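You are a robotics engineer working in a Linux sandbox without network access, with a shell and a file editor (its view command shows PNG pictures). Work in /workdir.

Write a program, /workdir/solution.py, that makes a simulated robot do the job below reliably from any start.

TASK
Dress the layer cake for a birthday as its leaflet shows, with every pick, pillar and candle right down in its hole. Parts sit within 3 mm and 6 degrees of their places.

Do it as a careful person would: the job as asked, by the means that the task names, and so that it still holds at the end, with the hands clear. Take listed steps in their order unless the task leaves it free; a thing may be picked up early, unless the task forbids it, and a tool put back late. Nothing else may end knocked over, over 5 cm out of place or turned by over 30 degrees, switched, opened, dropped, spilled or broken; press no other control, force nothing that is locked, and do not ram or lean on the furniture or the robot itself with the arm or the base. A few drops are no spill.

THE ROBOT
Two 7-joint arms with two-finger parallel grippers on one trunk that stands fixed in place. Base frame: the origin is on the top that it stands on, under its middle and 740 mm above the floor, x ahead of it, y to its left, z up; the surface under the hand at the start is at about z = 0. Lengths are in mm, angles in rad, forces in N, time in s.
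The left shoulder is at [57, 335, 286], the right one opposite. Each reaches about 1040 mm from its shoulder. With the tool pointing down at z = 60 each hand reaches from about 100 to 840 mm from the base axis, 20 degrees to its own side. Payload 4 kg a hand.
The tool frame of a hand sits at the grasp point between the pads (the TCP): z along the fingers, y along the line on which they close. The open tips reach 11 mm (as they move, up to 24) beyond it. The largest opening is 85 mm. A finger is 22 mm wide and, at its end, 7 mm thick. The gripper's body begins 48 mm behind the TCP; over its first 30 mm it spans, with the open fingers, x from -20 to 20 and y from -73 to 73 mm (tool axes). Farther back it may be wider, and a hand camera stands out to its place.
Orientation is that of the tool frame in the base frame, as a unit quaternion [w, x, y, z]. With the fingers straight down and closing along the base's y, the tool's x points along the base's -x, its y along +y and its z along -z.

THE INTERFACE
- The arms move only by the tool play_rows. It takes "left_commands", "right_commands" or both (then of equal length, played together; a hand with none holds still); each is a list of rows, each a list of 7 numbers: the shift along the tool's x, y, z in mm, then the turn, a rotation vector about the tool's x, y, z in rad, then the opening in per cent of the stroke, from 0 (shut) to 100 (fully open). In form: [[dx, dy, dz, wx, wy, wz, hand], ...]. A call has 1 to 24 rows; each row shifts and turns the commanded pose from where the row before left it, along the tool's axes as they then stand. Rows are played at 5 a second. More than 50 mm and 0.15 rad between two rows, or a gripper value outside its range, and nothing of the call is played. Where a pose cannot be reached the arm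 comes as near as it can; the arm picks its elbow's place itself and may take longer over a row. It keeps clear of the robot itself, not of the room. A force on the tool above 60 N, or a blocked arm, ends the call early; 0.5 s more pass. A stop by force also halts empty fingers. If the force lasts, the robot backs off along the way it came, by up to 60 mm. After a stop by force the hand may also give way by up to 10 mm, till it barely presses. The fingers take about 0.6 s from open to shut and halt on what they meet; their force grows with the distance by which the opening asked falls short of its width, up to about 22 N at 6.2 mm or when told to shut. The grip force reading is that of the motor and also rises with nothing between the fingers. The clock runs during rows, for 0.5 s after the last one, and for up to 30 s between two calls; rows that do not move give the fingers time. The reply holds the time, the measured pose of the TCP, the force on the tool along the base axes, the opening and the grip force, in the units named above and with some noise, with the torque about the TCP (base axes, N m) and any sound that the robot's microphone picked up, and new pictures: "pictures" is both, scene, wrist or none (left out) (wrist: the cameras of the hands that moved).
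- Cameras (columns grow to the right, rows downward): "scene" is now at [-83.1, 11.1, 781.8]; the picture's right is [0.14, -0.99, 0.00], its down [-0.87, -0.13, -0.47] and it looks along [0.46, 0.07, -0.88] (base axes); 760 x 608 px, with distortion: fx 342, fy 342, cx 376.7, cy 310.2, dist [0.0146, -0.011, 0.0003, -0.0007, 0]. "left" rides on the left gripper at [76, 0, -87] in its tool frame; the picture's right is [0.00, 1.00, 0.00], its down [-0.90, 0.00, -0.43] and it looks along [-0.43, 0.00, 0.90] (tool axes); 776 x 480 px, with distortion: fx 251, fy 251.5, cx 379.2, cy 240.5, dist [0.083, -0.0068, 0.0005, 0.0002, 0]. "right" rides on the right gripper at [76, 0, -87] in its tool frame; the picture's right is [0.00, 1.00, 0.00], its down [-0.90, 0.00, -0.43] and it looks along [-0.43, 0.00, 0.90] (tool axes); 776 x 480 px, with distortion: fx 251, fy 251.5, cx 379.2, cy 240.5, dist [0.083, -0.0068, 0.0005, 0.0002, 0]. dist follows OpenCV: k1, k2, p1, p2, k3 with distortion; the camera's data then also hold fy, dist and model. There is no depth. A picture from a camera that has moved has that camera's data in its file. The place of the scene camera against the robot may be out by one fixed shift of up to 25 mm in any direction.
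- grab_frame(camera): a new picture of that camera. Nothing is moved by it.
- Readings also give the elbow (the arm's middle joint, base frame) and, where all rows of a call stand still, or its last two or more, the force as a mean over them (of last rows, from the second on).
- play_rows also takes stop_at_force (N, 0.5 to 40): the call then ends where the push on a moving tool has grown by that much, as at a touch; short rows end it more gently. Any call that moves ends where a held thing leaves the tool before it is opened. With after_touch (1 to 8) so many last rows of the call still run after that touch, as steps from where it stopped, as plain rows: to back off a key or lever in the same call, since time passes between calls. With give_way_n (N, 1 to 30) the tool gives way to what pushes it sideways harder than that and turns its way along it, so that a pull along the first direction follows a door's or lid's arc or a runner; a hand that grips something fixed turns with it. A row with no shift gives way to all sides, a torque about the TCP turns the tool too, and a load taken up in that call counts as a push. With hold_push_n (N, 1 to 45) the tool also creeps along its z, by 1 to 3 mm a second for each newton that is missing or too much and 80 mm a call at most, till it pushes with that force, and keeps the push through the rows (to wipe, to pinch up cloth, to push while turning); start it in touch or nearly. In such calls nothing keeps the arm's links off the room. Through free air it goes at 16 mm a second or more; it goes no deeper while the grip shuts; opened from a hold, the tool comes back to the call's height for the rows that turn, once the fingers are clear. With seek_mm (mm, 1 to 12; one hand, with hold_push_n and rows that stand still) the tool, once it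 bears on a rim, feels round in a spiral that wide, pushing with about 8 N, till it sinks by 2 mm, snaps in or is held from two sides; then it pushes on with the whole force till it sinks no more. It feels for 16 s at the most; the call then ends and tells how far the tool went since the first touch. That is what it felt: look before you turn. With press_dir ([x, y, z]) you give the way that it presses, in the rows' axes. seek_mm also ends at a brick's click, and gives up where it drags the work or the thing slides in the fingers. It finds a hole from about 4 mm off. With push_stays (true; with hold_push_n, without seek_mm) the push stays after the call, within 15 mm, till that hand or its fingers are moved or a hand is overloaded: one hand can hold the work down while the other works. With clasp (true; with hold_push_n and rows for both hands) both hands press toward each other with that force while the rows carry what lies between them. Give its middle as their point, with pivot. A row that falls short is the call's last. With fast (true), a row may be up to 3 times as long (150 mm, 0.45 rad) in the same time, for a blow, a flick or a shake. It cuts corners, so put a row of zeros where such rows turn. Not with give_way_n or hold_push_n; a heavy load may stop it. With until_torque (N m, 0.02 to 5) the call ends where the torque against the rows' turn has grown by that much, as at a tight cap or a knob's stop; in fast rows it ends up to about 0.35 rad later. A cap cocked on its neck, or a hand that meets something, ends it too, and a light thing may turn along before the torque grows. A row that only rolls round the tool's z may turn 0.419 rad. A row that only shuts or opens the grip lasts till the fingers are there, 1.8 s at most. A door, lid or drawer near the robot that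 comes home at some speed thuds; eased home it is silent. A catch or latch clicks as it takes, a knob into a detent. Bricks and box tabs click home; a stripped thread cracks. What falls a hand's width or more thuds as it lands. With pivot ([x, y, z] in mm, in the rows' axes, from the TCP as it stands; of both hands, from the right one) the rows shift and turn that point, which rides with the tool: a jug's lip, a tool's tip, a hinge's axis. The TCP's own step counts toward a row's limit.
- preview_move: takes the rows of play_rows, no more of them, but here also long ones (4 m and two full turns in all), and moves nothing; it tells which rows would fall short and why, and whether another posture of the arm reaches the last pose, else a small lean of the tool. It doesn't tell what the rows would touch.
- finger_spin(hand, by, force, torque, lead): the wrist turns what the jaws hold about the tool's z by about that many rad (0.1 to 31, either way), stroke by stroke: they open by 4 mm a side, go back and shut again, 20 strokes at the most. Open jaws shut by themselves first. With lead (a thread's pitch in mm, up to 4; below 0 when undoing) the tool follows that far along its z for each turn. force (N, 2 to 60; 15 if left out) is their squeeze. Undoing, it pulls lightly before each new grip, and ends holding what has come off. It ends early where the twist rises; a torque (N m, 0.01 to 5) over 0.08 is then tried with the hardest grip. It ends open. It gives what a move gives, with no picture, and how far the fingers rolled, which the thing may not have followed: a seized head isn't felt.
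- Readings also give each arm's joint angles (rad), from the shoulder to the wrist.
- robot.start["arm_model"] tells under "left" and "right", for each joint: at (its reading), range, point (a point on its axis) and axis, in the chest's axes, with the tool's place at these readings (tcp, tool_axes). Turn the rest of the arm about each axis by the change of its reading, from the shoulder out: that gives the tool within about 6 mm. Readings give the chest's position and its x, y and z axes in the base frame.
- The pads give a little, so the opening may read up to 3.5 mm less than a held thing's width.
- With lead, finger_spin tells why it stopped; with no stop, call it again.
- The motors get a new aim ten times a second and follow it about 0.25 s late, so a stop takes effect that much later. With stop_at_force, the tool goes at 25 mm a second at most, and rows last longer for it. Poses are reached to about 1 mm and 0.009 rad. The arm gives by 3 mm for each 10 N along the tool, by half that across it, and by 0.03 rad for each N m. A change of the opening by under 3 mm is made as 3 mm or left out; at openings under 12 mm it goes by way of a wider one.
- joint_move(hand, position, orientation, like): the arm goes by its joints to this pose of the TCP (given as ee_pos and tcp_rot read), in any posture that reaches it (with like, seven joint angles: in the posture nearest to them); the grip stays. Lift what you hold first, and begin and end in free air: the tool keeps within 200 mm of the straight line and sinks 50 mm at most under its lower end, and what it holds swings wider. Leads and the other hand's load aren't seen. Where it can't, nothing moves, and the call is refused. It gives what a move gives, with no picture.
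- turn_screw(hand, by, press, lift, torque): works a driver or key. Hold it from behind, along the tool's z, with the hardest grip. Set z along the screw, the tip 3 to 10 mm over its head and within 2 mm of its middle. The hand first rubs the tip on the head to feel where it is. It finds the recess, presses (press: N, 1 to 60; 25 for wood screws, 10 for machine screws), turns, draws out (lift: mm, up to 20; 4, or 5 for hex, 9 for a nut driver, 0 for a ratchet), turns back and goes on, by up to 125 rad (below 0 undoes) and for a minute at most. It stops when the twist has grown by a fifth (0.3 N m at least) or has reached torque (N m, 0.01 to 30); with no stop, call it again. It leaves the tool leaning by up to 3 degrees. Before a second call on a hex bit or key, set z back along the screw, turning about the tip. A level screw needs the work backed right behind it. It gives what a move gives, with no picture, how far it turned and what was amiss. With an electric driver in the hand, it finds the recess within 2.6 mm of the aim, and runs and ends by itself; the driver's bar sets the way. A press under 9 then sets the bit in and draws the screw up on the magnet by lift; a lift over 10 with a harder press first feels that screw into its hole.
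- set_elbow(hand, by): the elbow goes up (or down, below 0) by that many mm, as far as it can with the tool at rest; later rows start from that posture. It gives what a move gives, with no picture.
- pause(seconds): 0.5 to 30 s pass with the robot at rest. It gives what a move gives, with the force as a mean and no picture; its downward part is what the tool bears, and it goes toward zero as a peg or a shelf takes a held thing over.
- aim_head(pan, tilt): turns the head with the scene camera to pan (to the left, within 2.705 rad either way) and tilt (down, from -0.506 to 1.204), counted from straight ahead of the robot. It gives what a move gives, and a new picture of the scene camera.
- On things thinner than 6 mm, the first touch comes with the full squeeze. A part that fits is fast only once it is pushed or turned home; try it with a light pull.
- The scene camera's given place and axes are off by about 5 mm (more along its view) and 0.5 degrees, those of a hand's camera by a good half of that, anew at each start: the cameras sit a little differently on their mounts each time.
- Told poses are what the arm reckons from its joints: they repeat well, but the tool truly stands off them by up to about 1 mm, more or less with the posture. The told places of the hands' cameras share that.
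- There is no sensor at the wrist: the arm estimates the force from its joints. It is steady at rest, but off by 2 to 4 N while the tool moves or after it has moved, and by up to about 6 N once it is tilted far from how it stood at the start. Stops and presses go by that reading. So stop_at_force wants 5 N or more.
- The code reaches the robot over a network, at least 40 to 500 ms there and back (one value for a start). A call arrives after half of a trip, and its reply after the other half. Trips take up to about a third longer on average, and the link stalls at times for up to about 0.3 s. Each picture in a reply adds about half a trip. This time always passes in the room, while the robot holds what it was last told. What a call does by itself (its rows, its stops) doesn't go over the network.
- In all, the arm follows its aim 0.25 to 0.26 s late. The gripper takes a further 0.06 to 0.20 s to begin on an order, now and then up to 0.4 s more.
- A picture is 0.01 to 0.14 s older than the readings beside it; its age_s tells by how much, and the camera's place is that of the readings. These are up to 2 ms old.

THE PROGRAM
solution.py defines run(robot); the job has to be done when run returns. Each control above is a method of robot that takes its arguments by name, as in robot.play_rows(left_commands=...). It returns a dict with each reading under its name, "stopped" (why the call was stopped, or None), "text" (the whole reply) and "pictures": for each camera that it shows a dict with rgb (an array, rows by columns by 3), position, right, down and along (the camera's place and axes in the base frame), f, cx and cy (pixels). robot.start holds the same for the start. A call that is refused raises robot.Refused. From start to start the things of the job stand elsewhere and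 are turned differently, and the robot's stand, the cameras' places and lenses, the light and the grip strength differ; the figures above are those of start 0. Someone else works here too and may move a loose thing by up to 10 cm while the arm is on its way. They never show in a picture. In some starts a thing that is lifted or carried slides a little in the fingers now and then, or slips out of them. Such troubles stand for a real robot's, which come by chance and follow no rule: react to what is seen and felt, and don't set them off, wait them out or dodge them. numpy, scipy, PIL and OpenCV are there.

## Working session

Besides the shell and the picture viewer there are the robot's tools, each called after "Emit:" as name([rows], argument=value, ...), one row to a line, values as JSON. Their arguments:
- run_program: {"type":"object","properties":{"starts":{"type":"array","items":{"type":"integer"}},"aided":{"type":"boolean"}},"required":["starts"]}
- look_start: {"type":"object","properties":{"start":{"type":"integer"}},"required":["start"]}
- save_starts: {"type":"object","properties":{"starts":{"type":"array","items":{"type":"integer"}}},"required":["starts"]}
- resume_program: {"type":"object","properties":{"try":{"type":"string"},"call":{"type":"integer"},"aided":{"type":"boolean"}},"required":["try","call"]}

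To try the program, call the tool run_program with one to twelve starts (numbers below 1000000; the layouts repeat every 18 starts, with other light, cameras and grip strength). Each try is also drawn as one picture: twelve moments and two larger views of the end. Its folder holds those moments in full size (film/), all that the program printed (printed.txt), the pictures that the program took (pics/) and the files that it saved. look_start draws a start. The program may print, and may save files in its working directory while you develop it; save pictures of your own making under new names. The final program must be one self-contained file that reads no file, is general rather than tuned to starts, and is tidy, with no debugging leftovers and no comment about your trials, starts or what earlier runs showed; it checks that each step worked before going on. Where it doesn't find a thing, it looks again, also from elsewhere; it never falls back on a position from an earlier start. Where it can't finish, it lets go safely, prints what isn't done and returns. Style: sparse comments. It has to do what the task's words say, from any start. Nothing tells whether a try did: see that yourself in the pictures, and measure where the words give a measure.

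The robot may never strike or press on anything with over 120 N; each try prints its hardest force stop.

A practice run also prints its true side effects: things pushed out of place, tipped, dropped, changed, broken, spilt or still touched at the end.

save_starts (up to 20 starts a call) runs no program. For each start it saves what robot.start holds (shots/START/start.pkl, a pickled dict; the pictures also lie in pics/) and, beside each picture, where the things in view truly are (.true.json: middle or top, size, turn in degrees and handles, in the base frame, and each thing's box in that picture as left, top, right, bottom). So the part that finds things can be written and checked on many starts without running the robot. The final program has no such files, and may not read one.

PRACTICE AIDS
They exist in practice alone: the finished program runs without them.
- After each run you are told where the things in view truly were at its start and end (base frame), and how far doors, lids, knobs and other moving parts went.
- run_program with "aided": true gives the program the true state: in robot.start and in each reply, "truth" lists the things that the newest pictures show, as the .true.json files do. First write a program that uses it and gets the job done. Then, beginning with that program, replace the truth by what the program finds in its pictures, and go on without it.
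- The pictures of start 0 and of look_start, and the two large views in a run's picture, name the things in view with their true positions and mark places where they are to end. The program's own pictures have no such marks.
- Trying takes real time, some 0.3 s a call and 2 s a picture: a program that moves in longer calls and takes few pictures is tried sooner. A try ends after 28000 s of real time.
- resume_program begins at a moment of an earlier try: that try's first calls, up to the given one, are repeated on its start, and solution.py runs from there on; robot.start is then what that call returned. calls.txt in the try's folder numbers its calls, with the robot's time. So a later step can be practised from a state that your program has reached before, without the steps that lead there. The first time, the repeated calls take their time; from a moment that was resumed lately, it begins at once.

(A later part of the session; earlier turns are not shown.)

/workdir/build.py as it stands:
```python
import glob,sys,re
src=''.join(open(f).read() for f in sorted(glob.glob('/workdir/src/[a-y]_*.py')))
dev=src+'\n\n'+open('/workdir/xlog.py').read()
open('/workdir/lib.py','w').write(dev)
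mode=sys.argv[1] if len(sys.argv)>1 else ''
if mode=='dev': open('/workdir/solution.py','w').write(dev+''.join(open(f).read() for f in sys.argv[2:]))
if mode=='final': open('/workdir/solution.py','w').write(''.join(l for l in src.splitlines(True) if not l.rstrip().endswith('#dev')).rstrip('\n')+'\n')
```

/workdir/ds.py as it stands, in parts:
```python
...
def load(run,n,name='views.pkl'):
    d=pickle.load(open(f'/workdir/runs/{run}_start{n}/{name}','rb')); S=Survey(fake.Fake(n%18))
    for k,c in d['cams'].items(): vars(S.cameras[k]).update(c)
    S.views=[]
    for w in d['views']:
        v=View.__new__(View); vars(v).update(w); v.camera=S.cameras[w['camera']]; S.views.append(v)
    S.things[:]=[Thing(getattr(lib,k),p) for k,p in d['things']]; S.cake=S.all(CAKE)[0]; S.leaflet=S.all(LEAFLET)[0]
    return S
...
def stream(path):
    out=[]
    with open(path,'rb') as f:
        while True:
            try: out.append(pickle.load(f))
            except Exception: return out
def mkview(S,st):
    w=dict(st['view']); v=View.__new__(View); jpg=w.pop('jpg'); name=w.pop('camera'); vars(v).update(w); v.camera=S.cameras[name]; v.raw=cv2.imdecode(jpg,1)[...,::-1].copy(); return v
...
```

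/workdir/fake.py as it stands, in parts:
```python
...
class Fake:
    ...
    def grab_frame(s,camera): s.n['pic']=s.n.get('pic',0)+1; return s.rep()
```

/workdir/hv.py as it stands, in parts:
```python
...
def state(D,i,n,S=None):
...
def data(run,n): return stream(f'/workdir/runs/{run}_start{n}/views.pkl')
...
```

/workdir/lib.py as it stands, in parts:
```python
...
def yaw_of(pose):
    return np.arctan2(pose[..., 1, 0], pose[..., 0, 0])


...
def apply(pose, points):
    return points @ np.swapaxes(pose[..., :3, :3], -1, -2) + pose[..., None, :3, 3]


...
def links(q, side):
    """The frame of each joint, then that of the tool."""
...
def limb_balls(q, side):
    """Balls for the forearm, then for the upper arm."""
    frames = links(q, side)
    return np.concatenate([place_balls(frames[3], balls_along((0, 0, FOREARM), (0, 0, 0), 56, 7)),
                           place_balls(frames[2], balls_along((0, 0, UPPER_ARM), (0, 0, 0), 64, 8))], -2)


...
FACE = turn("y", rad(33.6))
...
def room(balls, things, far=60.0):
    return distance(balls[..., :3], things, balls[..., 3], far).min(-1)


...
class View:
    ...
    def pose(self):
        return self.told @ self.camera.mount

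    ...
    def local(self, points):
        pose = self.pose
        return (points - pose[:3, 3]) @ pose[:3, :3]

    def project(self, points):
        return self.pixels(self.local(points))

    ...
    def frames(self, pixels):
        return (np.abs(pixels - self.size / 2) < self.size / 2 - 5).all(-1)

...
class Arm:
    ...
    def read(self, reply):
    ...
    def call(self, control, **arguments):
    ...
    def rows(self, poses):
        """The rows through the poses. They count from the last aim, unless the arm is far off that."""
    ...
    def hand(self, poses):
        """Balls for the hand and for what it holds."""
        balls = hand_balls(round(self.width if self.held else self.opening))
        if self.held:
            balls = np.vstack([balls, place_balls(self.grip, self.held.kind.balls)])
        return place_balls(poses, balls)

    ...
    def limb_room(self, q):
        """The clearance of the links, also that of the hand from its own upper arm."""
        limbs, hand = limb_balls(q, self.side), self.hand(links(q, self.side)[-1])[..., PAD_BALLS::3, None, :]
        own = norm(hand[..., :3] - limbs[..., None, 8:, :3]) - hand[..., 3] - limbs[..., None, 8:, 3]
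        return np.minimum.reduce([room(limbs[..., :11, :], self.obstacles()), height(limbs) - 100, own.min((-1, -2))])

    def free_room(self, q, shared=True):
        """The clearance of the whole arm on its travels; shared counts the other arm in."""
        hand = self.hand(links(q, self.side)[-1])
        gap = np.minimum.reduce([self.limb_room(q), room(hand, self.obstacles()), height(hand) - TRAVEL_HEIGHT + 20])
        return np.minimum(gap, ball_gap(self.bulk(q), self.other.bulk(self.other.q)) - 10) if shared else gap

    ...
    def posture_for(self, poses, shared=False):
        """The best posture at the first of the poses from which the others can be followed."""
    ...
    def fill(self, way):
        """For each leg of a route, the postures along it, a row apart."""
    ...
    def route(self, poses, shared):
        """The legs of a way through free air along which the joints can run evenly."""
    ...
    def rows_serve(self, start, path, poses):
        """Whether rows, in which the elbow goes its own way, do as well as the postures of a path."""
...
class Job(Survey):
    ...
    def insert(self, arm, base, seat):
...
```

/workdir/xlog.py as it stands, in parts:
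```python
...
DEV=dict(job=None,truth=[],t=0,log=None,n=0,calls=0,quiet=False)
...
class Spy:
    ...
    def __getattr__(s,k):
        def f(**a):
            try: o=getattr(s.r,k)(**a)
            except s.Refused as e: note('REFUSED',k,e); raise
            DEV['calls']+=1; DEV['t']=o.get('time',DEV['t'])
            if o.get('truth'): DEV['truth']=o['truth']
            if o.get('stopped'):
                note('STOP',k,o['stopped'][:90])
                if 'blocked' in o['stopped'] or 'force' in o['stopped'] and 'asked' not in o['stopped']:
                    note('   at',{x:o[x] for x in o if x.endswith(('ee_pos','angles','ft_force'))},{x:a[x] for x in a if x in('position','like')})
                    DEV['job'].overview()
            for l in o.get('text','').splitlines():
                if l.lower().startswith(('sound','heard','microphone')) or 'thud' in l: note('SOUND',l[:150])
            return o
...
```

```bash
cd /workdir && awk '$1>=2135 && $1<=2175' runs/020_start6/log.txt | sed -E 's/ +/ /g' | cut -c1-250 | head -30; awk '$1>=1790 && $1<=1812' runs/020_start10/log.txt | sed -E 's/ +/ /g' | cut -c1-450 | head
```

```text
2139 1004 249 refit bee match 0.76 n 59 vote 0.97 shown 1.00 d [ 0.8 -1.8 -0. ] [ 0. -0. -3.]
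2139 1004 249 refit rack match 0.46 n 92 vote 0.70 shown 0.86 d [ 0.6 -1.1 -0. ] [-0. -0. 0.6]
2146 1006 249 plan left hand over w 4 gap 4.6 [-0.1 0.1 -1. ] [-10. -0. 21.9] [1. 0. 0.]
2150 1008 250 refit bee match 0.72 n 53 vote 0.88 shown 1.00 d [-1.1 0.1 -0. ] [-0. -0. 5.2]
2150 1008 250 refit rack match 0.73 n 87 vote 0.91 shown 0.83 d [-0.7 0.6 0. ] [0. 0. 0.1]
2154 1010 251 refit bee match 0.71 n 65 vote 0.94 shown 1.00 d [-0.1 0.1 -0. ] [-0. -0. 0.4]
2154 1010 251 refit rack match 0.79 n 70 vote 0.92 shown 0.73 d [ 0. -0. 0.] [0. 0. 0.]
2157 1012 251 settle 1 [ 0.1 -0.1 0.2]
2160 1014 251 STOP play_rows stopped in row 1 (left hand): the force on the tool passed its limit at 60 N (the readings
2160 1014 251 at {'left_ee_pos': [413.1, 169.1, 29.9], 'left_ft_force': [1.1, 0.5, 1.9], 'left_joint angles': [0.089, 0.785, -0.548, 1.902, 0.6, 0.773, 1.316], 'right_ee_pos': [471.3, -179.0, 339.6], 'right_ft_force': [2.3, 3.1, -1.5], 'right_joint a
2160 1015 252 closed 0.0 [ 1.1 0.5 -0.2] [1.1 0.5 1.9] at [401.8 160.7 7.9] yaw -43 tilt 90
2163 1016 252 !! the fingers missed the bee
2167 1019 253 cake 0.48 0.48 [-0.5 -0.5 -0. ] -0.1 
2167 1019 253 == bee at [401.8 160.7 7.9] yaw -43 tilt 90
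2170 1020 253 plan left hand over w 4 gap 4.6 [-0.1 0.1 -1. ] [-10. -0. 21.9] [1. 0. 0.]
2174 1022 254 refit bee match 0.76 n 54 vote 0.90 shown 1.00 d [ 0.3 -0.5 -0. ] [-0. -0. -0.2]
2174 1022 254 refit rack match 0.77 n 91 vote 0.95 shown 0.86 d [0.1 0.2 0. ] [0. 0. 0.]
1794 905 268 refit cake match 0.72 n 154 vote 0.77 shown 0.73 d [ 0.4 -0. -0. ] [-0. 0. -0.1]
1804 907 268 STOP play_rows stopped in row 23 (left hand): the arm was blocked (forearm on something outside); the com
1804 907 268 at {'left_ee_pos': [417.5, 139.4, 204.3], 'left_ft_force': [0.2, 0.4, -2.4], 'left_joint angles': [-0.051, 0.956, -0.782, 1.187, 0.147, 1.778, 0.833], 'right_ee_pos': [264.8, -24.6, 195.5], 'right_ft_force': [-1.8, 0.9, 0.0], 'right_joint angles': [0.342, 0.398, -0.843, 1.908, 0.351, 0.99, 0.716]} {}
1804 908 269 !! the left arm did not get there: stopped in row 23 (left hand): the arm was blocked (forearm on something outside); the commanded pose is now the measured one
1811 912 270 cake 0.46 0.46 [ 0.2 0.3 -0. ] -0.2 
```

```bash
cd /workdir && cat hv.py ds.py | head -90; python - <<'EOF'
import json,glob
for s in (9,10,2):
    for f in sorted(glob.glob(f'/workdir/shots/{s}/pics/*scene.true.json')):
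        d=json.load(open(f))
        L=d if isinstance(d,list) else d.get('things',d)
        print(s,[ (t['name']) for t in L])
        for t in L:
            if 'leaf' in t['name'] or 'card' in t['name']: print(t)
EOF
```

```text
"""held views: python hv.py RUN N i j k ... -> crops around the held thing (or place) in those records"""
import sys
from ds import *
def state(D,i,n,S=None):
    st=D[i]; S=S or Job(fake.Fake(n%18))
    for k,c in st['cams'].items(): vars(S.cameras[k]).update(c)
    S.things[:]=[]
    for k,p,pl in st['things']: S.things.append(Thing(getattr(lib,k),p.copy())); S.things[-1].placed=pl
    if S.all(CAKE): S.cake=S.all(CAKE)[0]; S.leaflet=S.all(LEAFLET)[0]
    for a,d in zip(S.arms,st['arms']):
        a.pose,a.q,a.width,a.grip=d['pose'],d['q'],d['width'],d['grip']; a.held=S.things[d['held']] if d['held'] is not None else None
    return S
def crop(D,i,n,near=None,mm=55,size=300,draw=True):
    S=state(D,i,n); v=mkview(S,D[i])
    th=min(S.things[4:],key=lambda t:norm(t.centre-near)) if near is not None else next(a.held for a in S.arms if a.held)
    c=th.centre if near is None else np.array(near,float); u=v.project(c).round(); half=int(mm*v.scale(c)); k=size/(2*half)
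    im=cv2.resize(cv2.getRectSubPix(v.raw,(2*half,2*half),tuple(map(float,u-.5))),(size,size),interpolation=cv2.INTER_CUBIC)
    if draw:
        p,_,_=outline(th.kind,th.pose,v,S.around(th))
        for a in (v.project(apply(th.pose,p))-u+half+.5)*k-.5: cv2.circle(im,tuple((a*16).round().astype(int).tolist()),10,(255,0,0),-1,cv2.LINE_AA,4)
    cv2.putText(im,'%d %s t%d'%(i,v.camera.name,D[i]['t']),(2,12),0,.45,(0,0,255),1); return im
def data(run,n): return stream(f'/workdir/runs/{run}_start{n}/views.pkl')
if __name__=='__main__':
    run,n=sys.argv[1],int(sys.argv[2]); D=data(run,n); ims=[]; near=None; mm=55
    for a in sys.argv[3:]:
        if a=='held': near=None
        elif a[0]=='w': mm=int(a[1:])
        elif ',' in a: near=np.array(eval(a),float)
        else:
            for i in (range(int(a.split('-')[0]),int(a.split('-')[1])+1) if '-' in a else [int(a)]): ims.append(crop(D,i,n,near,mm))
    sheet(ims,5)
from lib import *
import pickle,json
from geo import show
np.set_printoptions(precision=2,suppress=True,linewidth=200)
class Rb:
    def __init__(s,o): s.start=o
def start_views(n):
    o=pickle.load(open(f'/workdir/shots/{n}/start.pkl','rb')); arms=[Arm(Rb(o),k,[]) for k in('left','right')]
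    return [View(Camera(k),o['pictures'][k],arms) for k in('scene','left','right')]
def truth(n): return json.load(open(f'/workdir/shots/{n}/pics/000_scene.true.json'))['things']
def overlay(v,kind,pose,things=(),k=3,half=None,img=None,label=''):
    c=apply(pose,kind.centre[None])[0]; u=v.project(c).round(); half=half or int(kind.radius*v.scale(c)*1.05+8)
    k=k if img is None else img/(2*half)
    im=cv2.resize(cv2.getRectSubPix(v.raw,(2*half,2*half),tuple(map(float,u-.5))),None,fx=k,fy=k,interpolation=cv2.INTER_CUBIC)
    p,n,col=outline(kind,pose,v,things)
    for a in (v.project(apply(pose,p))-u+half+.5)*k-.5: cv2.circle(im,tuple((a*16).round().astype(int).tolist()),10,(255,0,0),-1,cv2.LINE_AA,4)
    cv2.putText(im,label,(2,11),0,.4,(0,0,255),1); return im
import lib,fake
def load(run,n,name='views.pkl'):
    d=pickle.load(open(f'/workdir/runs/{run}_start{n}/{name}','rb')); S=Survey(fake.Fake(n%18))
    for k,c in d['cams'].items(): vars(S.cameras[k]).update(c)
    S.views=[]
    for w in d['views']:
        v=View.__new__(View); vars(v).update(w); v.camera=S.cameras[w['camera']]; S.views.append(v)
    S.things[:]=[Thing(getattr(lib,k),p) for k,p in d['things']]; S.cake=S.all(CAKE)[0]; S.leaflet=S.all(LEAFLET)[0]
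    return S
def report(S,n):
    out=[]
    for t in truth(n%18)[1:]:
        c=[x for x in S.things if x.kind.name.split()[-1]==t['name'].split()[-1] and x.kind is not CAKE]
        if not c: out.append(t['name']+' MISSING'); continue
        x=min(c,key=lambda x:norm(x.centre-t['centre'])); e=norm(x.centre-t['centre']); tl=np.degrees(np.arccos(x.pose[2,2].clip(-1,1)))
        if e>3.5 or abs(tl-t['tilt'])>8: out.append(f"{t['name']} {t['centre']} off {e:.0f} tilt {tl:.0f}/{t['tilt']}")
    return out
def mosaic(S,views=None,z=8,step=1.5,box=(-200,720,-620,680),marks=True):
    views=views or S.views
    xs=np.arange(box[1],box[0],-step); ys=np.arange(box[3],box[2],-step)
    P=stack(*np.meshgrid(xs,ys,indexing='ij'),z)
    E=Evidence(views,[t for t in S.things if t.kind in (TRUNK,CAKE,LEAFLET)]); best=np.zeros(P.shape[:2]); im=np.zeros(P.shape,np.uint8)
    for v,f in zip(views,E.free):
        e=Evidence([],[]); e.views=[v]; e.free=[f]; s=e.sharpness(P)[0]; m=s>best; best[m]=s[m]; im[m]=(lookup(v.raw,v.project(P[m]))*v.camera.gain).clip(0,255)
    if marks:
        for t in S.things:
            if t.kind in COUNTS:
                px=lambda p:(int((box[3]-p[1])/step),int((box[1]-p[0])/step))
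                cv2.circle(im,px(t.centre),int(t.kind.radius/step),(255,0,0),1); cv2.putText(im,t.kind.name[:3],px(t.centre+[0,-t.kind.radius,0]),0,.4,(0,0,255),1)
    return im
import glob
def stream(path):
    out=[]
    with open(path,'rb') as f:
        while True:
            try: out.append(pickle.load(f))
            except Exception: return out
def mkview(S,st):
    w=dict(st['view']); v=View.__new__(View); jpg=w.pop('jpg'); name=w.pop('camera'); vars(v).update(w); v.camera=S.cameras[name]; v.raw=cv2.imdecode(jpg,1)[...,::-1].copy(); return v
def load2(run,n,upto=None,fixed=False,first=0,cls=None):
    """state at record upto (inclusive), with views first..upto"""
    D=stream(f'/workdir/runs/{run}_start{n}/views.pkl'); D=D[:None if upto is None else upto+1]; st=D[-1]
9 ['layer cake', 'cake pillar', 'cake pillar', 'cake pillar', 'honeycomb plate', 'hexagon cake', 'candle holder', 'birthday candle', 'hexagon cake', 'candle holder', 'birthday candle', 'hexagon cake', 'candle holder', 'birthday candle', 'sugar bee', 'sugar bee']
10 ['layer cake', 'cake pillar', 'cake pillar', 'cake pillar', 'honeycomb plate', 'hexagon cake', 'candle holder', 'birthday candle', 'hexagon cake', 'candle holder', 'birthday candle', 'hexagon cake', 'candle holder', 'birthday candle', 'sugar bee', 'sugar bee']
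2 ['layer cake', 'cake pillar', 'cake pillar', 'cake pillar', 'honeycomb plate', 'hexagon cake', 'candle holder', 'birthday candle', 'hexagon cake', 'candle holder', 'birthday candle', 'hexagon cake', 'candle holder', 'birthday candle', 'sugar bee', 'sugar bee']
```

```bash
cd /workdir && cat > t/lf.py <<'EOF'
import sys; sys.path.insert(0,'/workdir')
from hv import *
def draw(run,n,i,k=1):
    D=data(run,n); S=state(D,i,n); v=mkview(S,D[i]); im=cv2.resize(v.raw,None,fx=k,fy=k,interpolation=cv2.INTER_CUBIC)
    L=S.leaflet.pose; print(i,L[:3,3],np.degrees(yaw_of(L)))
    C=apply(L@FACE,np.array([[0,-210,0],[0,210,0],[0,210,297],[0,-210,297],[0,-210,0.]]))
    P=np.vstack([np.linspace(a,b,30) for a,b in zip(C,C[1:])])
    for a in v.project(P[v.local(P)[:,2]>10])*k: cv2.circle(im,tuple(a.round().astype(int).tolist()),1,(255,0,0),-1)
    for a in S.arms:
        B=limb_balls(a.q,a.side)
        for b in B[[0,3,6,10]]:
            if v.local(b[:3])[2]>80: cv2.circle(im,tuple((v.project(b[:3])*k).round().astype(int).tolist()),int(b[3]*k*v.focal[0]/v.local(b[:3])[2]),(0,200,0),1)
    return im,S
if __name__=='__main__':
    im,S=draw('020',10,268,2)
    a=S.arms[0]; print(links(a.q,1)[4][:3,3],links(a.q,1)[3][:3,3],a.limb_room(a.q),a.free_room(a.q),a.pose)
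    cv2.imwrite('/workdir/v/a.png',im[...,::-1])
EOF
python t/lf.py
```

```text
268 [489.43 -46.03   0.87] -0.006553631860208891
[137.25 763.88 649.22] [ 67.12 459.61 685.99] 60.0 35.12803001251949 [[  1.    -0.06  -0.01 136.4 ]
 [ -0.06  -1.    -0.   763.4 ]
 [ -0.01   0.    -1.   339.6 ]
 [  0.     0.     0.     1.  ]]
```

View /workdir/v/a.png

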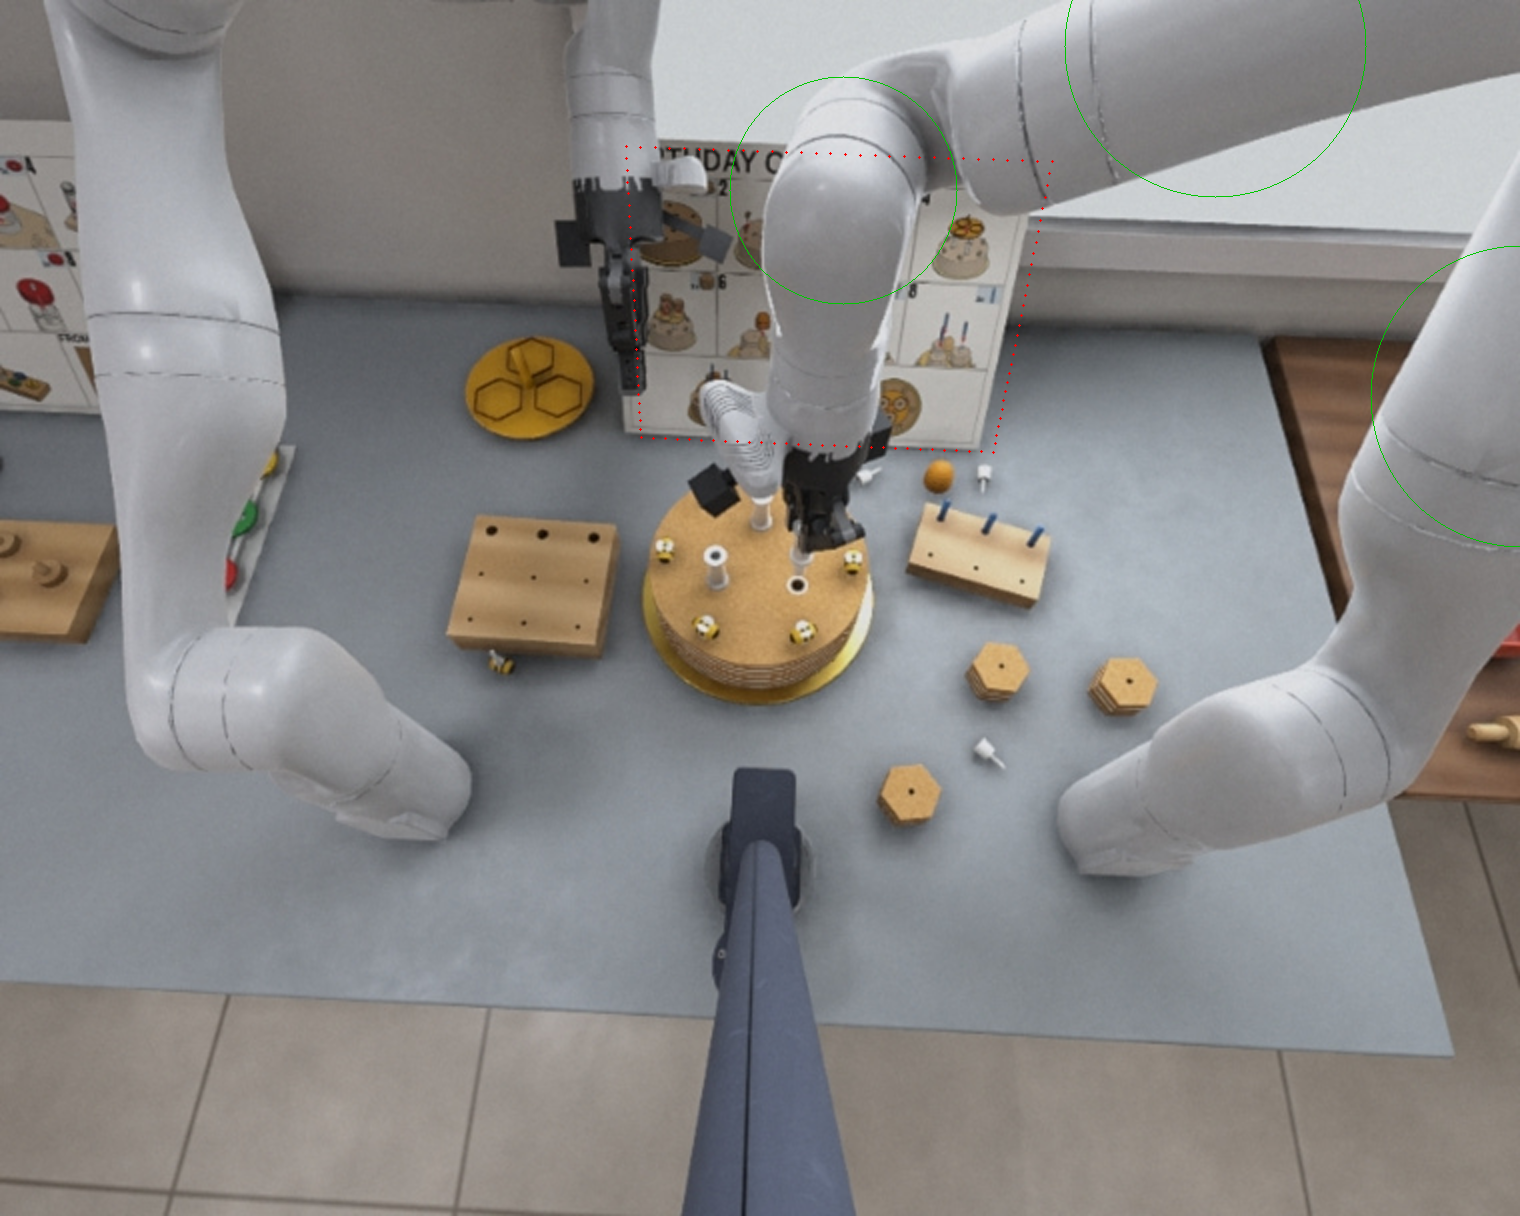

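```bash
cd /workdir && cat > t/lf2.py <<'EOF'
import sys; sys.path.insert(0,'/workdir'); sys.path.insert(0,'/workdir/t')
from lf import *
D=data('020',10); S=state(D,268,10); v=mkview(S,D[268])
q=np.array([-0.051, 0.956, -0.782, 1.187, 0.147, 1.778, 0.833]); F=links(q,1)
print('elbow',F[3][:3,3],'wrist',F[4][:3,3],'tool',F[-1][:3,3],F[-1][:3,2]); a=S.arms[0]; print(a.limb_room(q),a.free_room(q))
def ground(u,z=0):
    r=least_squares(lambda p:v.project(np.array([p[0],p[1],z]))-np.array(u)/2,[400,0]); return r.x
for u in [(290,295),(560,310),(1050,325),(1260,338),(1450,1054),(5,980),(624,432),(980,449)]: print(u,ground(u))
EOF
python t/lf2.py; grep -h -A1 'blocked' runs/019_start*/log.txt | cut -c1-420; grep -h ' table ' runs/0{19,20}_start*/log.txt
```

```text
elbow [397.99 349.96 535.75] wrist [623.65 155.77 434.69] tool [417.59 139.27 204.35] [-0.67 -0.05 -0.74]
20.540704864128145 20.540704864128145
(290, 295) [691.49 644.61]
(560, 310) [684.89 289.68]
(1050, 325) [ 691.97 -344.36]
(1260, 338) [ 683.35 -610.14]
(1450, 1054) [-122.24 -604.22]
(5, 980) [-124.83  664.28]
(624, 432) [496.44 184.77]
(980, 449) [ 493.25 -241.16]
3017 1701 461 STOP play_rows stopped in row 11 (right hand): the arm was blocked; the commanded pose is now the measured one
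3017 1701 461 !!  the right arm did not get there: stopped in row 11 (right hand): the arm was blocked; the commanded pose is now the measured one
3020 1703 462   grip hexagon cake match 0.69 (0.69) n 97 d [-4.6  0.4  4.2] [ 0.2 -2.6 -0.7]
--
3133 1791 481 STOP play_rows stopped in row 5 (right hand): the arm was blocked (forearm on something outside); the commanded pose is now the measured one
3136 1793 482   grip hexagon cake match 0.65 (0.65) n 376 d [ 0.4 -0.2  0.4] [-0.8  0.4 -0.1]
--
 101  43  21 STOP joint_move stopped (left hand): the arm was blocked; the commanded pose is now the measured one
 101  43  21 !!  the left arm was stopped: stopped (left hand): the arm was blocked; the commanded pose is now the measured one
 101  43  21   cand holder 0.26 [ 268. -312.   13.] -0.23
  46  24  15   table [ -68. -552.    0.] [-403.  -611.8    0. ]
  61  28  15   table [ -71. -549.    0.] [-412.9 -607.5    0. ]
  60  27  15   table [ -71. -600.    0.] [-442.5 -611.1    0. ]
  56  27  15   table [ -71. -654.    0.] [-391.4 -637.5    0. ]
  64  29  15   table [ -71. -552.    0.] [-415.4 -628.4    0. ]
  50  27  15   table [-122. -597.    0.] [-407.5 -608.3    0. ]
  50  26  15   table [-122. -600.    0.] [-409.2 -615.     0. ]
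  58  27  15   table [ -71. -453.    0.] [-406.1 -612.5    0. ]
  75  31  15   table [ -71. -648.    0.] [-406.9 -608.6    0. ]
  45  26  15   table [ -71. -549.    0.] [-405.8 -609.1    0. ]
  55  29  15   table [ -71. -552.    0.] [-408.6 -622.7    0. ]
  64  31  15   table [ -71. -642.    0.] [-406.  -602.4    0. ]
```

```bash
cd /workdir && python - <<'EOF'
s=open('xlog.py').read()
s=s.replace("""            if o.get('truth'): DEV['truth']=o['truth']
""","""            if o.get('truth'): DEV['truth']=o['truth']
            with open('calls.pkl','ab') as fh: pickle.dump(dict(n=DEV['calls'],k=k,a=a,o={x:o[x] for x in o if x not in('pictures','truth','text','arm_model')},aims=[x.aim for x in DEV['job'].arms]),fh)
            if DEV['calls']>=DEV.get('limit',1e9): raise KeyboardInterrupt
""")
open('xlog.py','w').write(s)
EOF
cat > x8.py <<'EOF'

DEV['limit']=57
_run=run
def run(robot):
    try: _run(robot)
    except KeyboardInterrupt: print('limit')
EOF
python build.py dev x8.py
```

```text
(no output)
```

Emit:
run_program(starts=[9], aided=true)

```text
start 9: the program ran to its end; ended at 129 s after 57 calls; force stops 0; side effects: none; picture: runs/022_start9/film.png
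truly, at the start (base frame, mm): layer cake middle [335.0, -40.0, 39.0], turned -90.0 degrees; cake pillar middle [449.0, 362.0, 11.0], turned -136.0 degrees; cake pillar middle [357.0, 215.0, 50.0], turned -90.0 degrees; cake pillar middle [392.0, 111.0, 11.0], turned -87.0 degrees; honeycomb plate middle [460.0, 215.0, 37.0], turned -90.0 degrees; hexagon cake middle [91.0, -47.0, 18.0], turned 3.0 degrees; candle holder middle [434.0, -402.0, 8.0], turned -63.0 degrees; birthday candle middle [368.0, -246.0, 36.0], turned -95.0 degrees; hexagon cake middle [119.0, -204.0, 18.0], turned -95.0 degrees; candle holder middle [162.0, -71.0, 8.0], turned -2.0 degrees; birthday candle middle [364.0, -296.0, 36.0], turned -95.0 degrees; hexagon cake middle [272.0, -419.0, 18.0], turned 177.0 degrees; candle holder middle [422.0, -322.0, 8.0], turned 115.0 degrees; birthday candle middle [359.0, -346.0, 36.0], turned -95.0 degrees; sugar bee middle [331.0, 299.0, 9.0], turned -1.0 degrees; sugar bee middle [476.0, 115.0, 19.0], turned 117.0 degrees
truly, at the end (base frame, mm): layer cake middle [335.0, -40.0, 39.0], turned -90.0 degrees; cake pillar middle [449.0, 362.0, 11.0], turned -136.0 degrees; cake pillar middle [357.0, 215.0, 50.0], turned -90.0 degrees; cake pillar middle [392.0, 111.0, 11.0], turned -87.0 degrees; honeycomb plate middle [460.0, 215.0, 37.0], turned -90.0 degrees; hexagon cake middle [91.0, -47.0, 18.0], turned 3.0 degrees; candle holder middle [434.0, -402.0, 8.0], turned -63.0 degrees; birthday candle middle [368.0, -246.0, 36.0], turned -95.0 degrees; hexagon cake middle [119.0, -204.0, 18.0], turned -95.0 degrees; candle holder middle [162.0, -71.0, 8.0], turned -2.0 degrees; birthday candle middle [364.0, -296.0, 36.0], turned -95.0 degrees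; hexagon cake middle [272.0, -419.0, 18.0], turned 177.0 degrees; candle holder middle [422.0, -322.0, 8.0], turned 115.0 degrees; birthday candle middle [359.0, -346.0, 36.0], turned -95.0 degrees; sugar bee middle [476.0, 115.0, 19.0], turned 117.0 degrees; sugar bee middle [188.0, 161.0, 8.0], turned 141.0 degrees
limit
```

```bash
cd /workdir && tail -12 runs/022_start9/log.txt | cut -c1-200; echo; awk '$2>=50 && $2<=58' runs/020_start9/log.txt | cut -c1-200 | head -30; cat > t/cl.py <<'EOF'
import sys; sys.path.insert(0,'/workdir')
from hv import *
run,n=sys.argv[1],int(sys.argv[2])
C=stream(f'/workdir/runs/{run}_start{n}/calls.pkl')
for c in C[int(sys.argv[3])-1:int(sys.argv[4])]:
    o=c['o']; print(c['n'],c['k'],{k:(len(v) if k.endswith('commands') else v) for k,v in c['a'].items()},o.get('left_ee_pos'),o.get('right_ee_pos'),o.get('stopped'))
EOF
python t/cl.py 022 9 50 57
```

```text
 111  48  23   anew bee [257.  75.  10.] 0.50 -> 0.34 d [-0.4 -0.9 -1.5] [84.2 32.1 10.2]
 111  48  23   anew bee [213. 318.  10.] 0.43 -> 0.44 d [ 0.1  0.  -0. ] [ 0.  -0.   0.2]
 111  48  23   cand bee 0.72 [44. 95.  6.] 0.19
 111  48  23   explore [457. -93.   7.] ['bee', 'holder']
 117  51  25   cake 0.58 0.58 [ 0.3  0.1 -0. ] 0.4 
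 117  51  25   anew hive [ 249. -261.   17.] 0.63 -> 0.59 d [ 0.  0. -0.] [-0.   0.  -0.3]
 117  51  25   explore [ 430. -321.    7.] ['bee', 'holder']
 123  54  27   cake 0.54 0.54 [ 0.4  0.1 -0. ] 0.5 
 123  54  27   anew hive [ 249. -261.   17.] 0.59 -> 0.63 d [0. 0. 0.] [-0.  -0.   0.4]
 123  54  27   cand holder 0.59 [ 422. -322.    8.] -0.0
 123  54  27   cand holder 0.48 [ 434. -402.    8.] -0.0
 123  54  27   explore [ 196. -468.    8.] ['bee']

 112  50  27   cake 0.53 0.53 [ 0.5  0.1 -0. ] 0.3 
 112  50  27   anew hive [ 249. -261.   17.] 0.63 -> 0.61 d [ 0.1  0.  -0. ] [-0.   0.  -8.5]
 112  50  27   explore [  49. -186.    8.] ['bee']
 121  54  29   cake 0.51 0.51 [ 1.9 -0.3 -0. ] -0.4 
 121  54  29   explore [340. 303.   9.] ['bee']
 135  56  29 STOP play_rows stopped in row 24 (right hand): the arm was blocked (hand on something outside); the comma
 135  56  29    at {'left_ee_pos': [473.1, 480.3, 339.6], 'left_ft_force': [0.2, -1.6, 0.9], 'left_joint angles': [-0.415, 0.312, -0.093, 1.379, 0.031, 1.452, -1.246], 'right_ee_pos': [354.9, 270.1, 1
 135  57  30 !!  the right arm did not get there: stopped in row 24 (right hand): the arm was blocked (hand on something outside); the commanded pose is now the measured one
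 140  58  30   explore [340. 303.   9.] ['bee']
50 play_rows {'pictures': 'wrist', 'right_commands': 1} [396.8, 612.7, 339.7] [475.1, -123.1, 129.3] None
51 grab_frame {'camera': 'scene'} None None None
52 play_rows {'right_commands': 13} [396.9, 612.7, 339.7] [400.9, -338.4, 129.5] None
53 play_rows {'pictures': 'wrist', 'right_commands': 1} [396.9, 612.7, 339.7] [401.2, -338.2, 129.3] None
54 grab_frame {'camera': 'scene'} None None None
55 play_rows {'right_commands': 9} [396.9, 612.7, 339.6] [239.1, -536.6, 148.6] None
56 play_rows {'pictures': 'wrist', 'right_commands': 1} [396.9, 612.6, 339.7] [239.6, -536.2, 148.2] None
57 grab_frame {'camera': 'scene'} None None None
```

```bash
cd /workdir && cat > t/lf3.py <<'EOF'
import sys; sys.path.insert(0,'/workdir'); sys.path.insert(0,'/workdir/t')
from lf import *
run,n=sys.argv[1],int(sys.argv[2]); D=data(run,n); last=int(sys.argv[3]); S=state(D,last,n); L=S.leaflet.pose; print(L[:3,3],np.degrees(yaw_of(L)),S.cake.pose[:3,3])
C=apply(L@FACE,np.array([[0,-210,0],[0,210,0],[0,210,297],[0,-210,297],[0,-210,0.]]))
P=np.vstack([np.linspace(a,b,30) for a,b in zip(C,C[1:])]); out=[]
for i in range(1,last+1):
    v=mkview(S,D[i])
    if v.camera.name=='scene': continue
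    ok=(v.local(P)[:,2]>10)&v.frames(v.project(P))
    top=ok[60:90].mean()
    im=v.raw.copy()
    for a in v.project(P[ok]): cv2.circle(im,tuple(a.round().astype(int).tolist()),1,(255,0,0),-1)
    cv2.putText(im,str(i),(5,20),0,.7,(0,0,255),2); out.append((ok.mean()+top,im))
out.sort(key=lambda p:-p[0]); ims=[p[1] for p in out[:4]]
cv2.imwrite('/workdir/v/a.png',np.vstack([np.hstack(ims[:2]),np.hstack(ims[2:])])[...,::-1])
EOF
python t/lf3.py 020 9 28
```

```text
[ 533.41 -145.48    0.68] -0.10365497997923555 [334.98 -39.61   0.  ]
```

View /workdir/v/a.png

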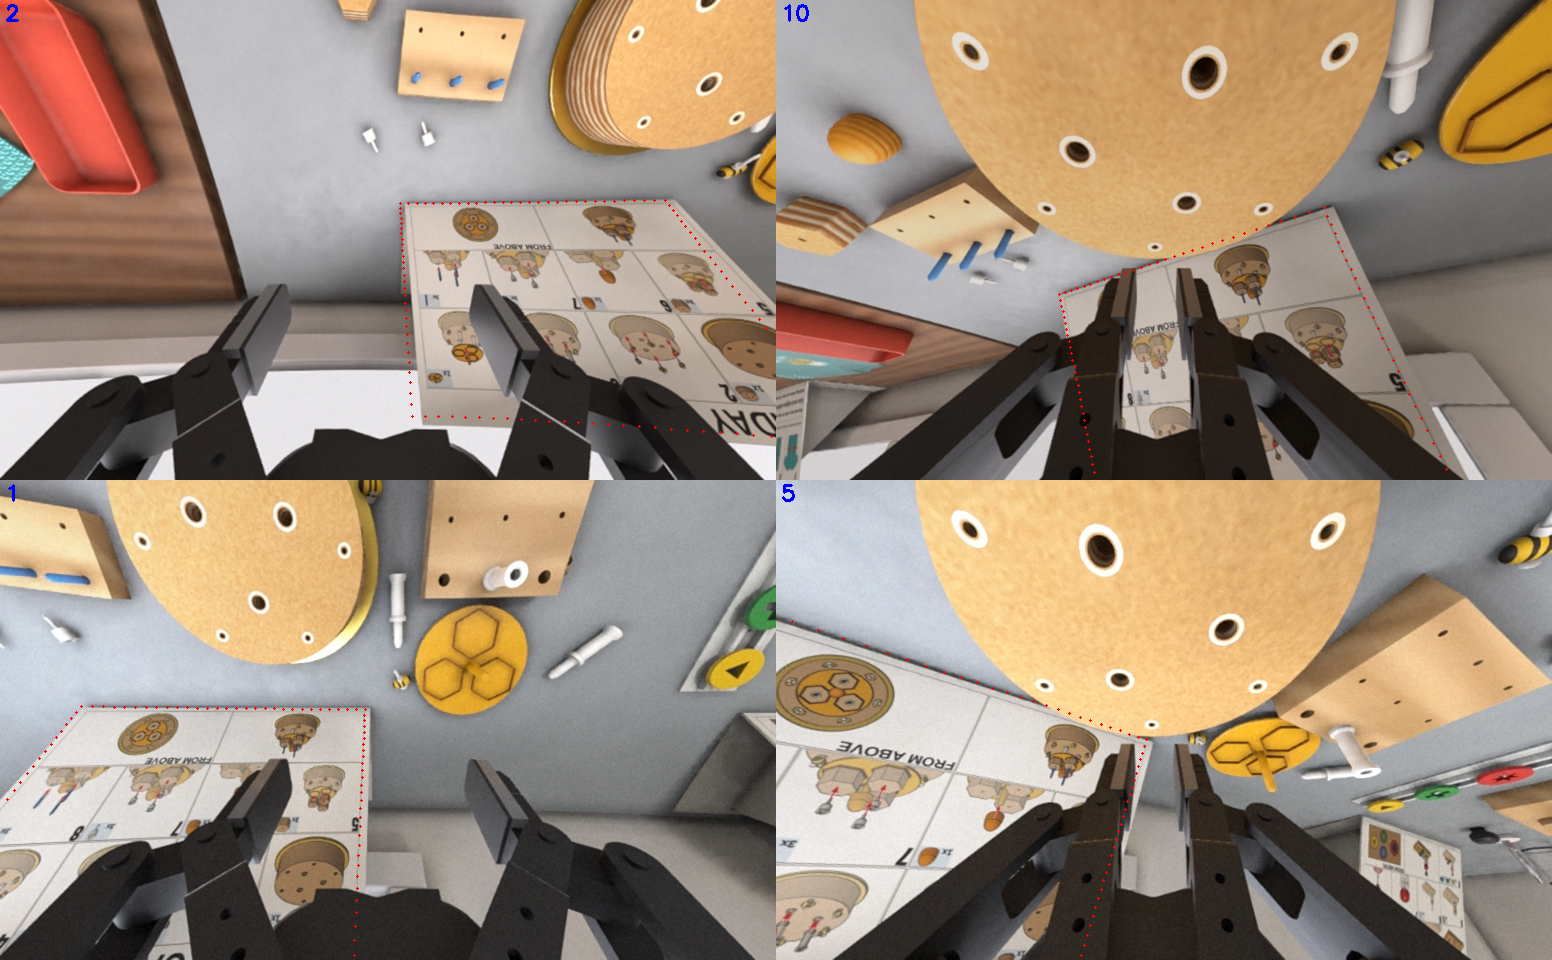

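```bash
cd /workdir && cat t/g7.py; grep -m1 '   at' runs/020_start9/log.txt; sed -n '53,57p' runs/020_start9/calls.txt
```

```text
import sys; sys.path.insert(0,'/workdir')
from hv import *
D=data('020',9); S=state(D,29,9); a=S.arms[1]
q0=np.array(D[28]['arms'][1]['q']); q1=np.array([1.026,0.878,-0.127,0.906,0.026,1.234,-1.126]); a.q=q0
print('ends',a.free_room(np.array([q0,q1])),a.opening,a.width)
for f in np.linspace(0,1,21):
    q=q0+f*(q1-q0); T=links(q,-1)[-1]; h=a.hand(T); d=distance(h[:,:3],[S.leaflet],h[:,3]); print('%.2f'%f,T[:3,3].round(),'leaflet %.0f'%d.min(),d.argmin(),'free %.0f'%a.free_room(q))
v=mkview(S,D[14]); im=v.raw[40:240,290:560]; cv2.imwrite('v/a.png',cv2.resize(im[...,::-1],None,fx=4,fy=4,interpolation=cv2.INTER_CUBIC))
 135  56  29    at {'left_ee_pos': [473.1, 480.3, 339.6], 'left_ft_force': [0.2, -1.6, 0.9], 'left_joint angles': [-0.415, 0.312, -0.093, 1.379, 0.031, 1.452, -1.246], 'right_ee_pos': [354.9, 270.1, 184.6], 'right_ft_force': [-3.1, -0.5, 6.7], 'right_joint angles': [1.026, 0.878, -0.127, 0.906, 0.026, 1.234, -1.126]} {}
53 121.9 s play_rows
54 122.2 s grab_frame
55 128.2 s play_rows
56 135.1 s play_rows
57 135.3 s grab_frame
```

```bash
cd /workdir && cat > t/g8.py <<'EOF'
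import sys; sys.path.insert(0,'/workdir')
from hv import *
D=data('020',9)
for i in (25,26,27,28,29,30):
    print(i,D[i]['t'],D[i]['view']['camera'],[(a['pose'][:3,3].round(),a['q']) for a in D[i]['arms']])
S=state(D,28,9); a=S.arms[1]; l=S.arms[0]
l.q=np.array([-0.415, 0.312, -0.093, 1.379, 0.031, 1.452, -1.246]); l.pose=links(l.q,1)[-1]
q1=np.array([1.026,0.878,-0.127,0.906,0.026,1.234,-1.126]); goal=links(q1,-1)[-1]; print(goal)
print('posture',a.posture_for(goal[None],True))
for seed in range(4):
    a.random=np.random.default_rng(seed)
    legs=a.route(goal[None],True); path=np.vstack(legs); T=links(path,-1)[-1]
    print(len(legs),len(path),a.rows_serve(a.q,path,goal[None]))
    if seed==0:
        for t,q in zip(T,path): print(t[:3,3].round(),t[:3,2],t[:3,0],'%.0f'%room(a.hand(t),[S.leaflet]))
EOF
python t/g8.py
```

```text
25 112.3 right [(array([421., 355., 130.]), array([-0.44,  0.54, -0.43,  1.85,  0.15,  0.99, -0.57])), (array([ 170., -500.,  133.]), array([-0.7 ,  0.55,  0.1 ,  2.05,  0.12,  1.2 ,  0.19]))]
26 112.3 scene [(array([421., 355., 130.]), array([-0.44,  0.54, -0.43,  1.85,  0.15,  0.99, -0.57])), (array([ 170., -500.,  133.]), array([-0.7 ,  0.55,  0.1 ,  2.05,  0.12,  1.2 ,  0.19]))]
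27 121.9 left [(array([  14., -186.,  131.]), array([ 1.18,  0.76, -0.61,  1.51,  0.23,  0.97, -1.78])), (array([ 397., -613.,  230.]), array([-0.67,  0.38,  0.05,  1.64, -0.02,  1.13,  0.2 ]))]
28 121.9 scene [(array([  14., -186.,  131.]), array([ 1.18,  0.76, -0.61,  1.51,  0.23,  0.97, -1.78])), (array([ 397., -613.,  230.]), array([-0.67,  0.38,  0.05,  1.64, -0.02,  1.13,  0.2 ]))]
29 135.1 scene [(array([473., 480., 340.]), array([-0.42,  0.31, -0.09,  1.38,  0.03,  1.45, -1.24])), (array([ 397., -613.,  230.]), array([-0.67,  0.38,  0.05,  1.64, -0.02,  1.13,  0.2 ]))]
30 147.2 right [(array([473., 480., 340.]), array([-0.41,  0.31, -0.09,  1.38,  0.03,  1.45, -1.24])), (array([301., 286., 126.]), array([ 1.01,  0.98, -0.22,  0.92, -0.03,  1.21, -1.15]))]
[[  1.    -0.02  -0.01 355.9 ]
 [ -0.02  -0.99   0.15 269.68]
 [ -0.01  -0.15  -0.99 184.55]
 [  0.     0.     0.     1.  ]]
posture [ 0.89  0.92 -0.49  0.9   0.34  1.26 -1.28]
1 24 True
[ 432. -588.  229.] [-0.   -0.01 -1.  ] [ 0.88 -0.47  0.  ] 60
[ 464. -560.  228.] [-0.   -0.01 -1.  ] [ 0.9  -0.43  0.  ] 60
[ 494. -528.  226.] [ 0.   -0.02 -1.  ] [ 0.91 -0.4   0.01] 60
[ 520. -494.  224.] [ 0.01 -0.02 -1.  ] [ 0.93 -0.37  0.01] 60
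[ 543. -457.  222.] [ 0.01 -0.03 -1.  ] [ 0.94 -0.35  0.02] 60
[ 562. -419.  221.] [ 0.02 -0.03 -1.  ] [ 0.95 -0.32  0.02] 60
[ 578. -379.  219.] [ 0.02 -0.02 -1.  ] [ 0.96 -0.29  0.03] 57
[ 591. -337.  217.] [ 0.03 -0.02 -1.  ] [ 0.96 -0.27  0.04] 46
[ 600. -295.  215.] [ 0.04 -0.02 -1.  ] [ 0.97 -0.24  0.04] 37
[ 605. -252.  213.] [ 0.04 -0.01 -1.  ] [ 0.97 -0.22  0.04] 32
[ 607. -209.  211.] [ 0.05 -0.   -1.  ] [ 0.98 -0.2   0.05] 30
[ 606. -166.  209.] [ 0.05  0.01 -1.  ] [ 0.98 -0.18  0.05] 30
[ 601. -123.  207.] [ 0.06  0.02 -1.  ] [ 0.99 -0.16  0.05] 33
[593. -81. 205.] [ 0.06  0.03 -1.  ] [ 0.99 -0.14  0.05] 39
[581. -39. 203.] [ 0.06  0.04 -1.  ] [ 0.99 -0.13  0.05] 46
[567.   2. 201.] [ 0.06  0.05 -1.  ] [ 0.99 -0.11  0.05] 54
[549.  41. 199.] [ 0.05  0.06 -1.  ] [ 0.99 -0.1   0.05] 60
[529.  79. 197.] [ 0.05  0.08 -1.  ] [ 1.   -0.08  0.04] 60
[506. 116. 195.] [ 0.04  0.09 -0.99] [ 1.   -0.07  0.04] 60
[480. 151. 193.] [ 0.04  0.1  -0.99] [ 1.   -0.06  0.03] 60
[452. 184. 191.] [ 0.03  0.11 -0.99] [ 1.   -0.05  0.02] 60
[422. 214. 189.] [ 0.02  0.13 -0.99] [ 1.   -0.04  0.01] 60
[390. 243. 187.] [ 0.01  0.14 -0.99] [ 1.   -0.03  0.  ] 60
[356. 270. 185.] [-0.01  0.15 -0.99] [ 1.   -0.02 -0.01] 60
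1 24 True
1 24 True
1 24 True
```

```bash
cd /workdir && cat > x7.py <<'EOF'

def run(robot):
    from PIL import Image
    s=robot.start; things=[]
    arms=[Arm(robot,n,things) for n in('left','right')]; arms[0].other,arms[1].other=arms[::-1]
    a=arms[1]; print(a.pose[:3,3],a.q,arms[0].pose[:3,3])
    Image.fromarray(robot.grab_frame(camera='scene')['pictures']['scene']['rgb']).save('s0.png')
    q1=np.array([ 0.89,0.92,-0.49,0.9,0.34,1.26,-1.28])
    T=links(np.vstack(a.fill([a.q,q1])),-1)[-1]
    for i,part in enumerate((T[:7],T[7:11],T[11:16],T[16:])):
        r=a.call('play_rows',right_commands=a.rows(part),pictures='both'); print(a.pose[:3,3],part[-1,:3,3],a.force,r['stopped'])
        Image.fromarray(r['pictures']['scene']['rgb']).save('s%d.png'%(i+1)); Image.fromarray(r['pictures']['right']['rgb']).save('r%d.png'%(i+1))
EOF
cat lib.py x7.py > solution.py
```

```text
(no output)
```

Emit:
resume_program(try="020_start9", call=55, aided=true)

```text
start 9: the program ran to its end; ended at 140 s after 5 calls; force stops 0; side effects: none; picture: runs/023_start9/film.png
truly, at the start (base frame, mm): layer cake middle [335.0, -40.0, 39.0], turned -90.0 degrees; cake pillar middle [449.0, 362.0, 11.0], turned -136.0 degrees; cake pillar middle [357.0, 215.0, 50.0], turned -90.0 degrees; cake pillar middle [392.0, 111.0, 11.0], turned -87.0 degrees; honeycomb plate middle [460.0, 215.0, 37.0], turned -90.0 degrees; hexagon cake middle [91.0, -47.0, 18.0], turned 3.0 degrees; candle holder middle [434.0, -402.0, 8.0], turned -63.0 degrees; birthday candle middle [368.0, -246.0, 36.0], turned -95.0 degrees; hexagon cake middle [119.0, -204.0, 18.0], turned -95.0 degrees; candle holder middle [162.0, -71.0, 8.0], turned -2.0 degrees; birthday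 candle middle [364.0, -296.0, 36.0], turned -95.0 degrees; hexagon cake middle [272.0, -419.0, 18.0], turned 177.0 degrees; candle holder middle [422.0, -322.0, 8.0], turned 115.0 degrees; birthday candle middle [359.0, -346.0, 36.0], turned -95.0 degrees; sugar bee middle [331.0, 299.0, 9.0], turned -1.0 degrees; sugar bee middle [476.0, 115.0, 19.0], turned 117.0 degrees
truly, at the end (base frame, mm): layer cake middle [335.0, -40.0, 39.0], turned -90.0 degrees; cake pillar middle [449.0, 362.0, 11.0], turned -136.0 degrees; cake pillar middle [357.0, 215.0, 50.0], turned -90.0 degrees; cake pillar middle [392.0, 111.0, 11.0], turned -87.0 degrees; honeycomb plate middle [460.0, 215.0, 37.0], turned -90.0 degrees; hexagon cake middle [91.0, -47.0, 18.0], turned 3.0 degrees; candle holder middle [434.0, -402.0, 8.0], turned -63.0 degrees; birthday candle middle [368.0, -246.0, 36.0], turned -95.0 degrees; hexagon cake middle [119.0, -204.0, 18.0], turned -95.0 degrees; candle holder middle [162.0, -71.0, 8.0], turned -2.0 degrees; birthday candle middle [364.0, -296.0, 36.0], turned -95.0 degrees; hexagon cake middle [272.0, -419.0, 18.0], turned 177.0 degrees; candle holder middle [422.0, -322.0, 8.0], turned 115.0 degrees; birthday candle middle [359.0, -346.0, 36.0], turned -95.0 degrees; sugar bee middle [331.0, 299.0, 9.0], turned -1.0 degrees; sugar bee middle [476.0, 115.0, 19.0], turned 117.0 degrees
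[ 397.2 -613.   230.1] [-0.7  0.4  0.   1.6 -0.   1.1  0.2] [472.8 480.7 339.9]
[ 578.8 -380.4  218.3] [ 577.8 -378.6  217.8] [ 0.2 -1.   1. ] None
[ 607.8 -211.5  210.9] [ 606.6 -209.8  210. ] [-0.7 -0.3 -0.3] None
[568.3  -1.6 200.5] [566.6   0.1 200.3] [ 0.7  1.  -0.4] None
[360.4 266.8 183.7] [357.8 267.8 184.7] [ 0.3 -0.4 -1.4] None
```

```bash
cd /workdir && python - <<'EOF'
from hv import *
R='runs/023_start9/'
ims=[cv2.imread(R+f)[:400,100:660] for f in('s0.png','s2.png')]
D=data('020',9); S=state(D,29,9); ims+=[mkview(S,D[i]).raw[:400,100:660,::-1] for i in(28,29)]
r=cv2.imread(R+'r2.png'); ims.append(cv2.resize(r,(560,400))); ims.append(cv2.resize(mkview(S,D[30]).raw[...,::-1],(560,400)))
cv2.imwrite('v/a.png',np.vstack([np.hstack(ims[:2]+ims[4:5]),np.hstack(ims[2:4]+ims[5:])]))
EOF
```

```text
(no output)
```

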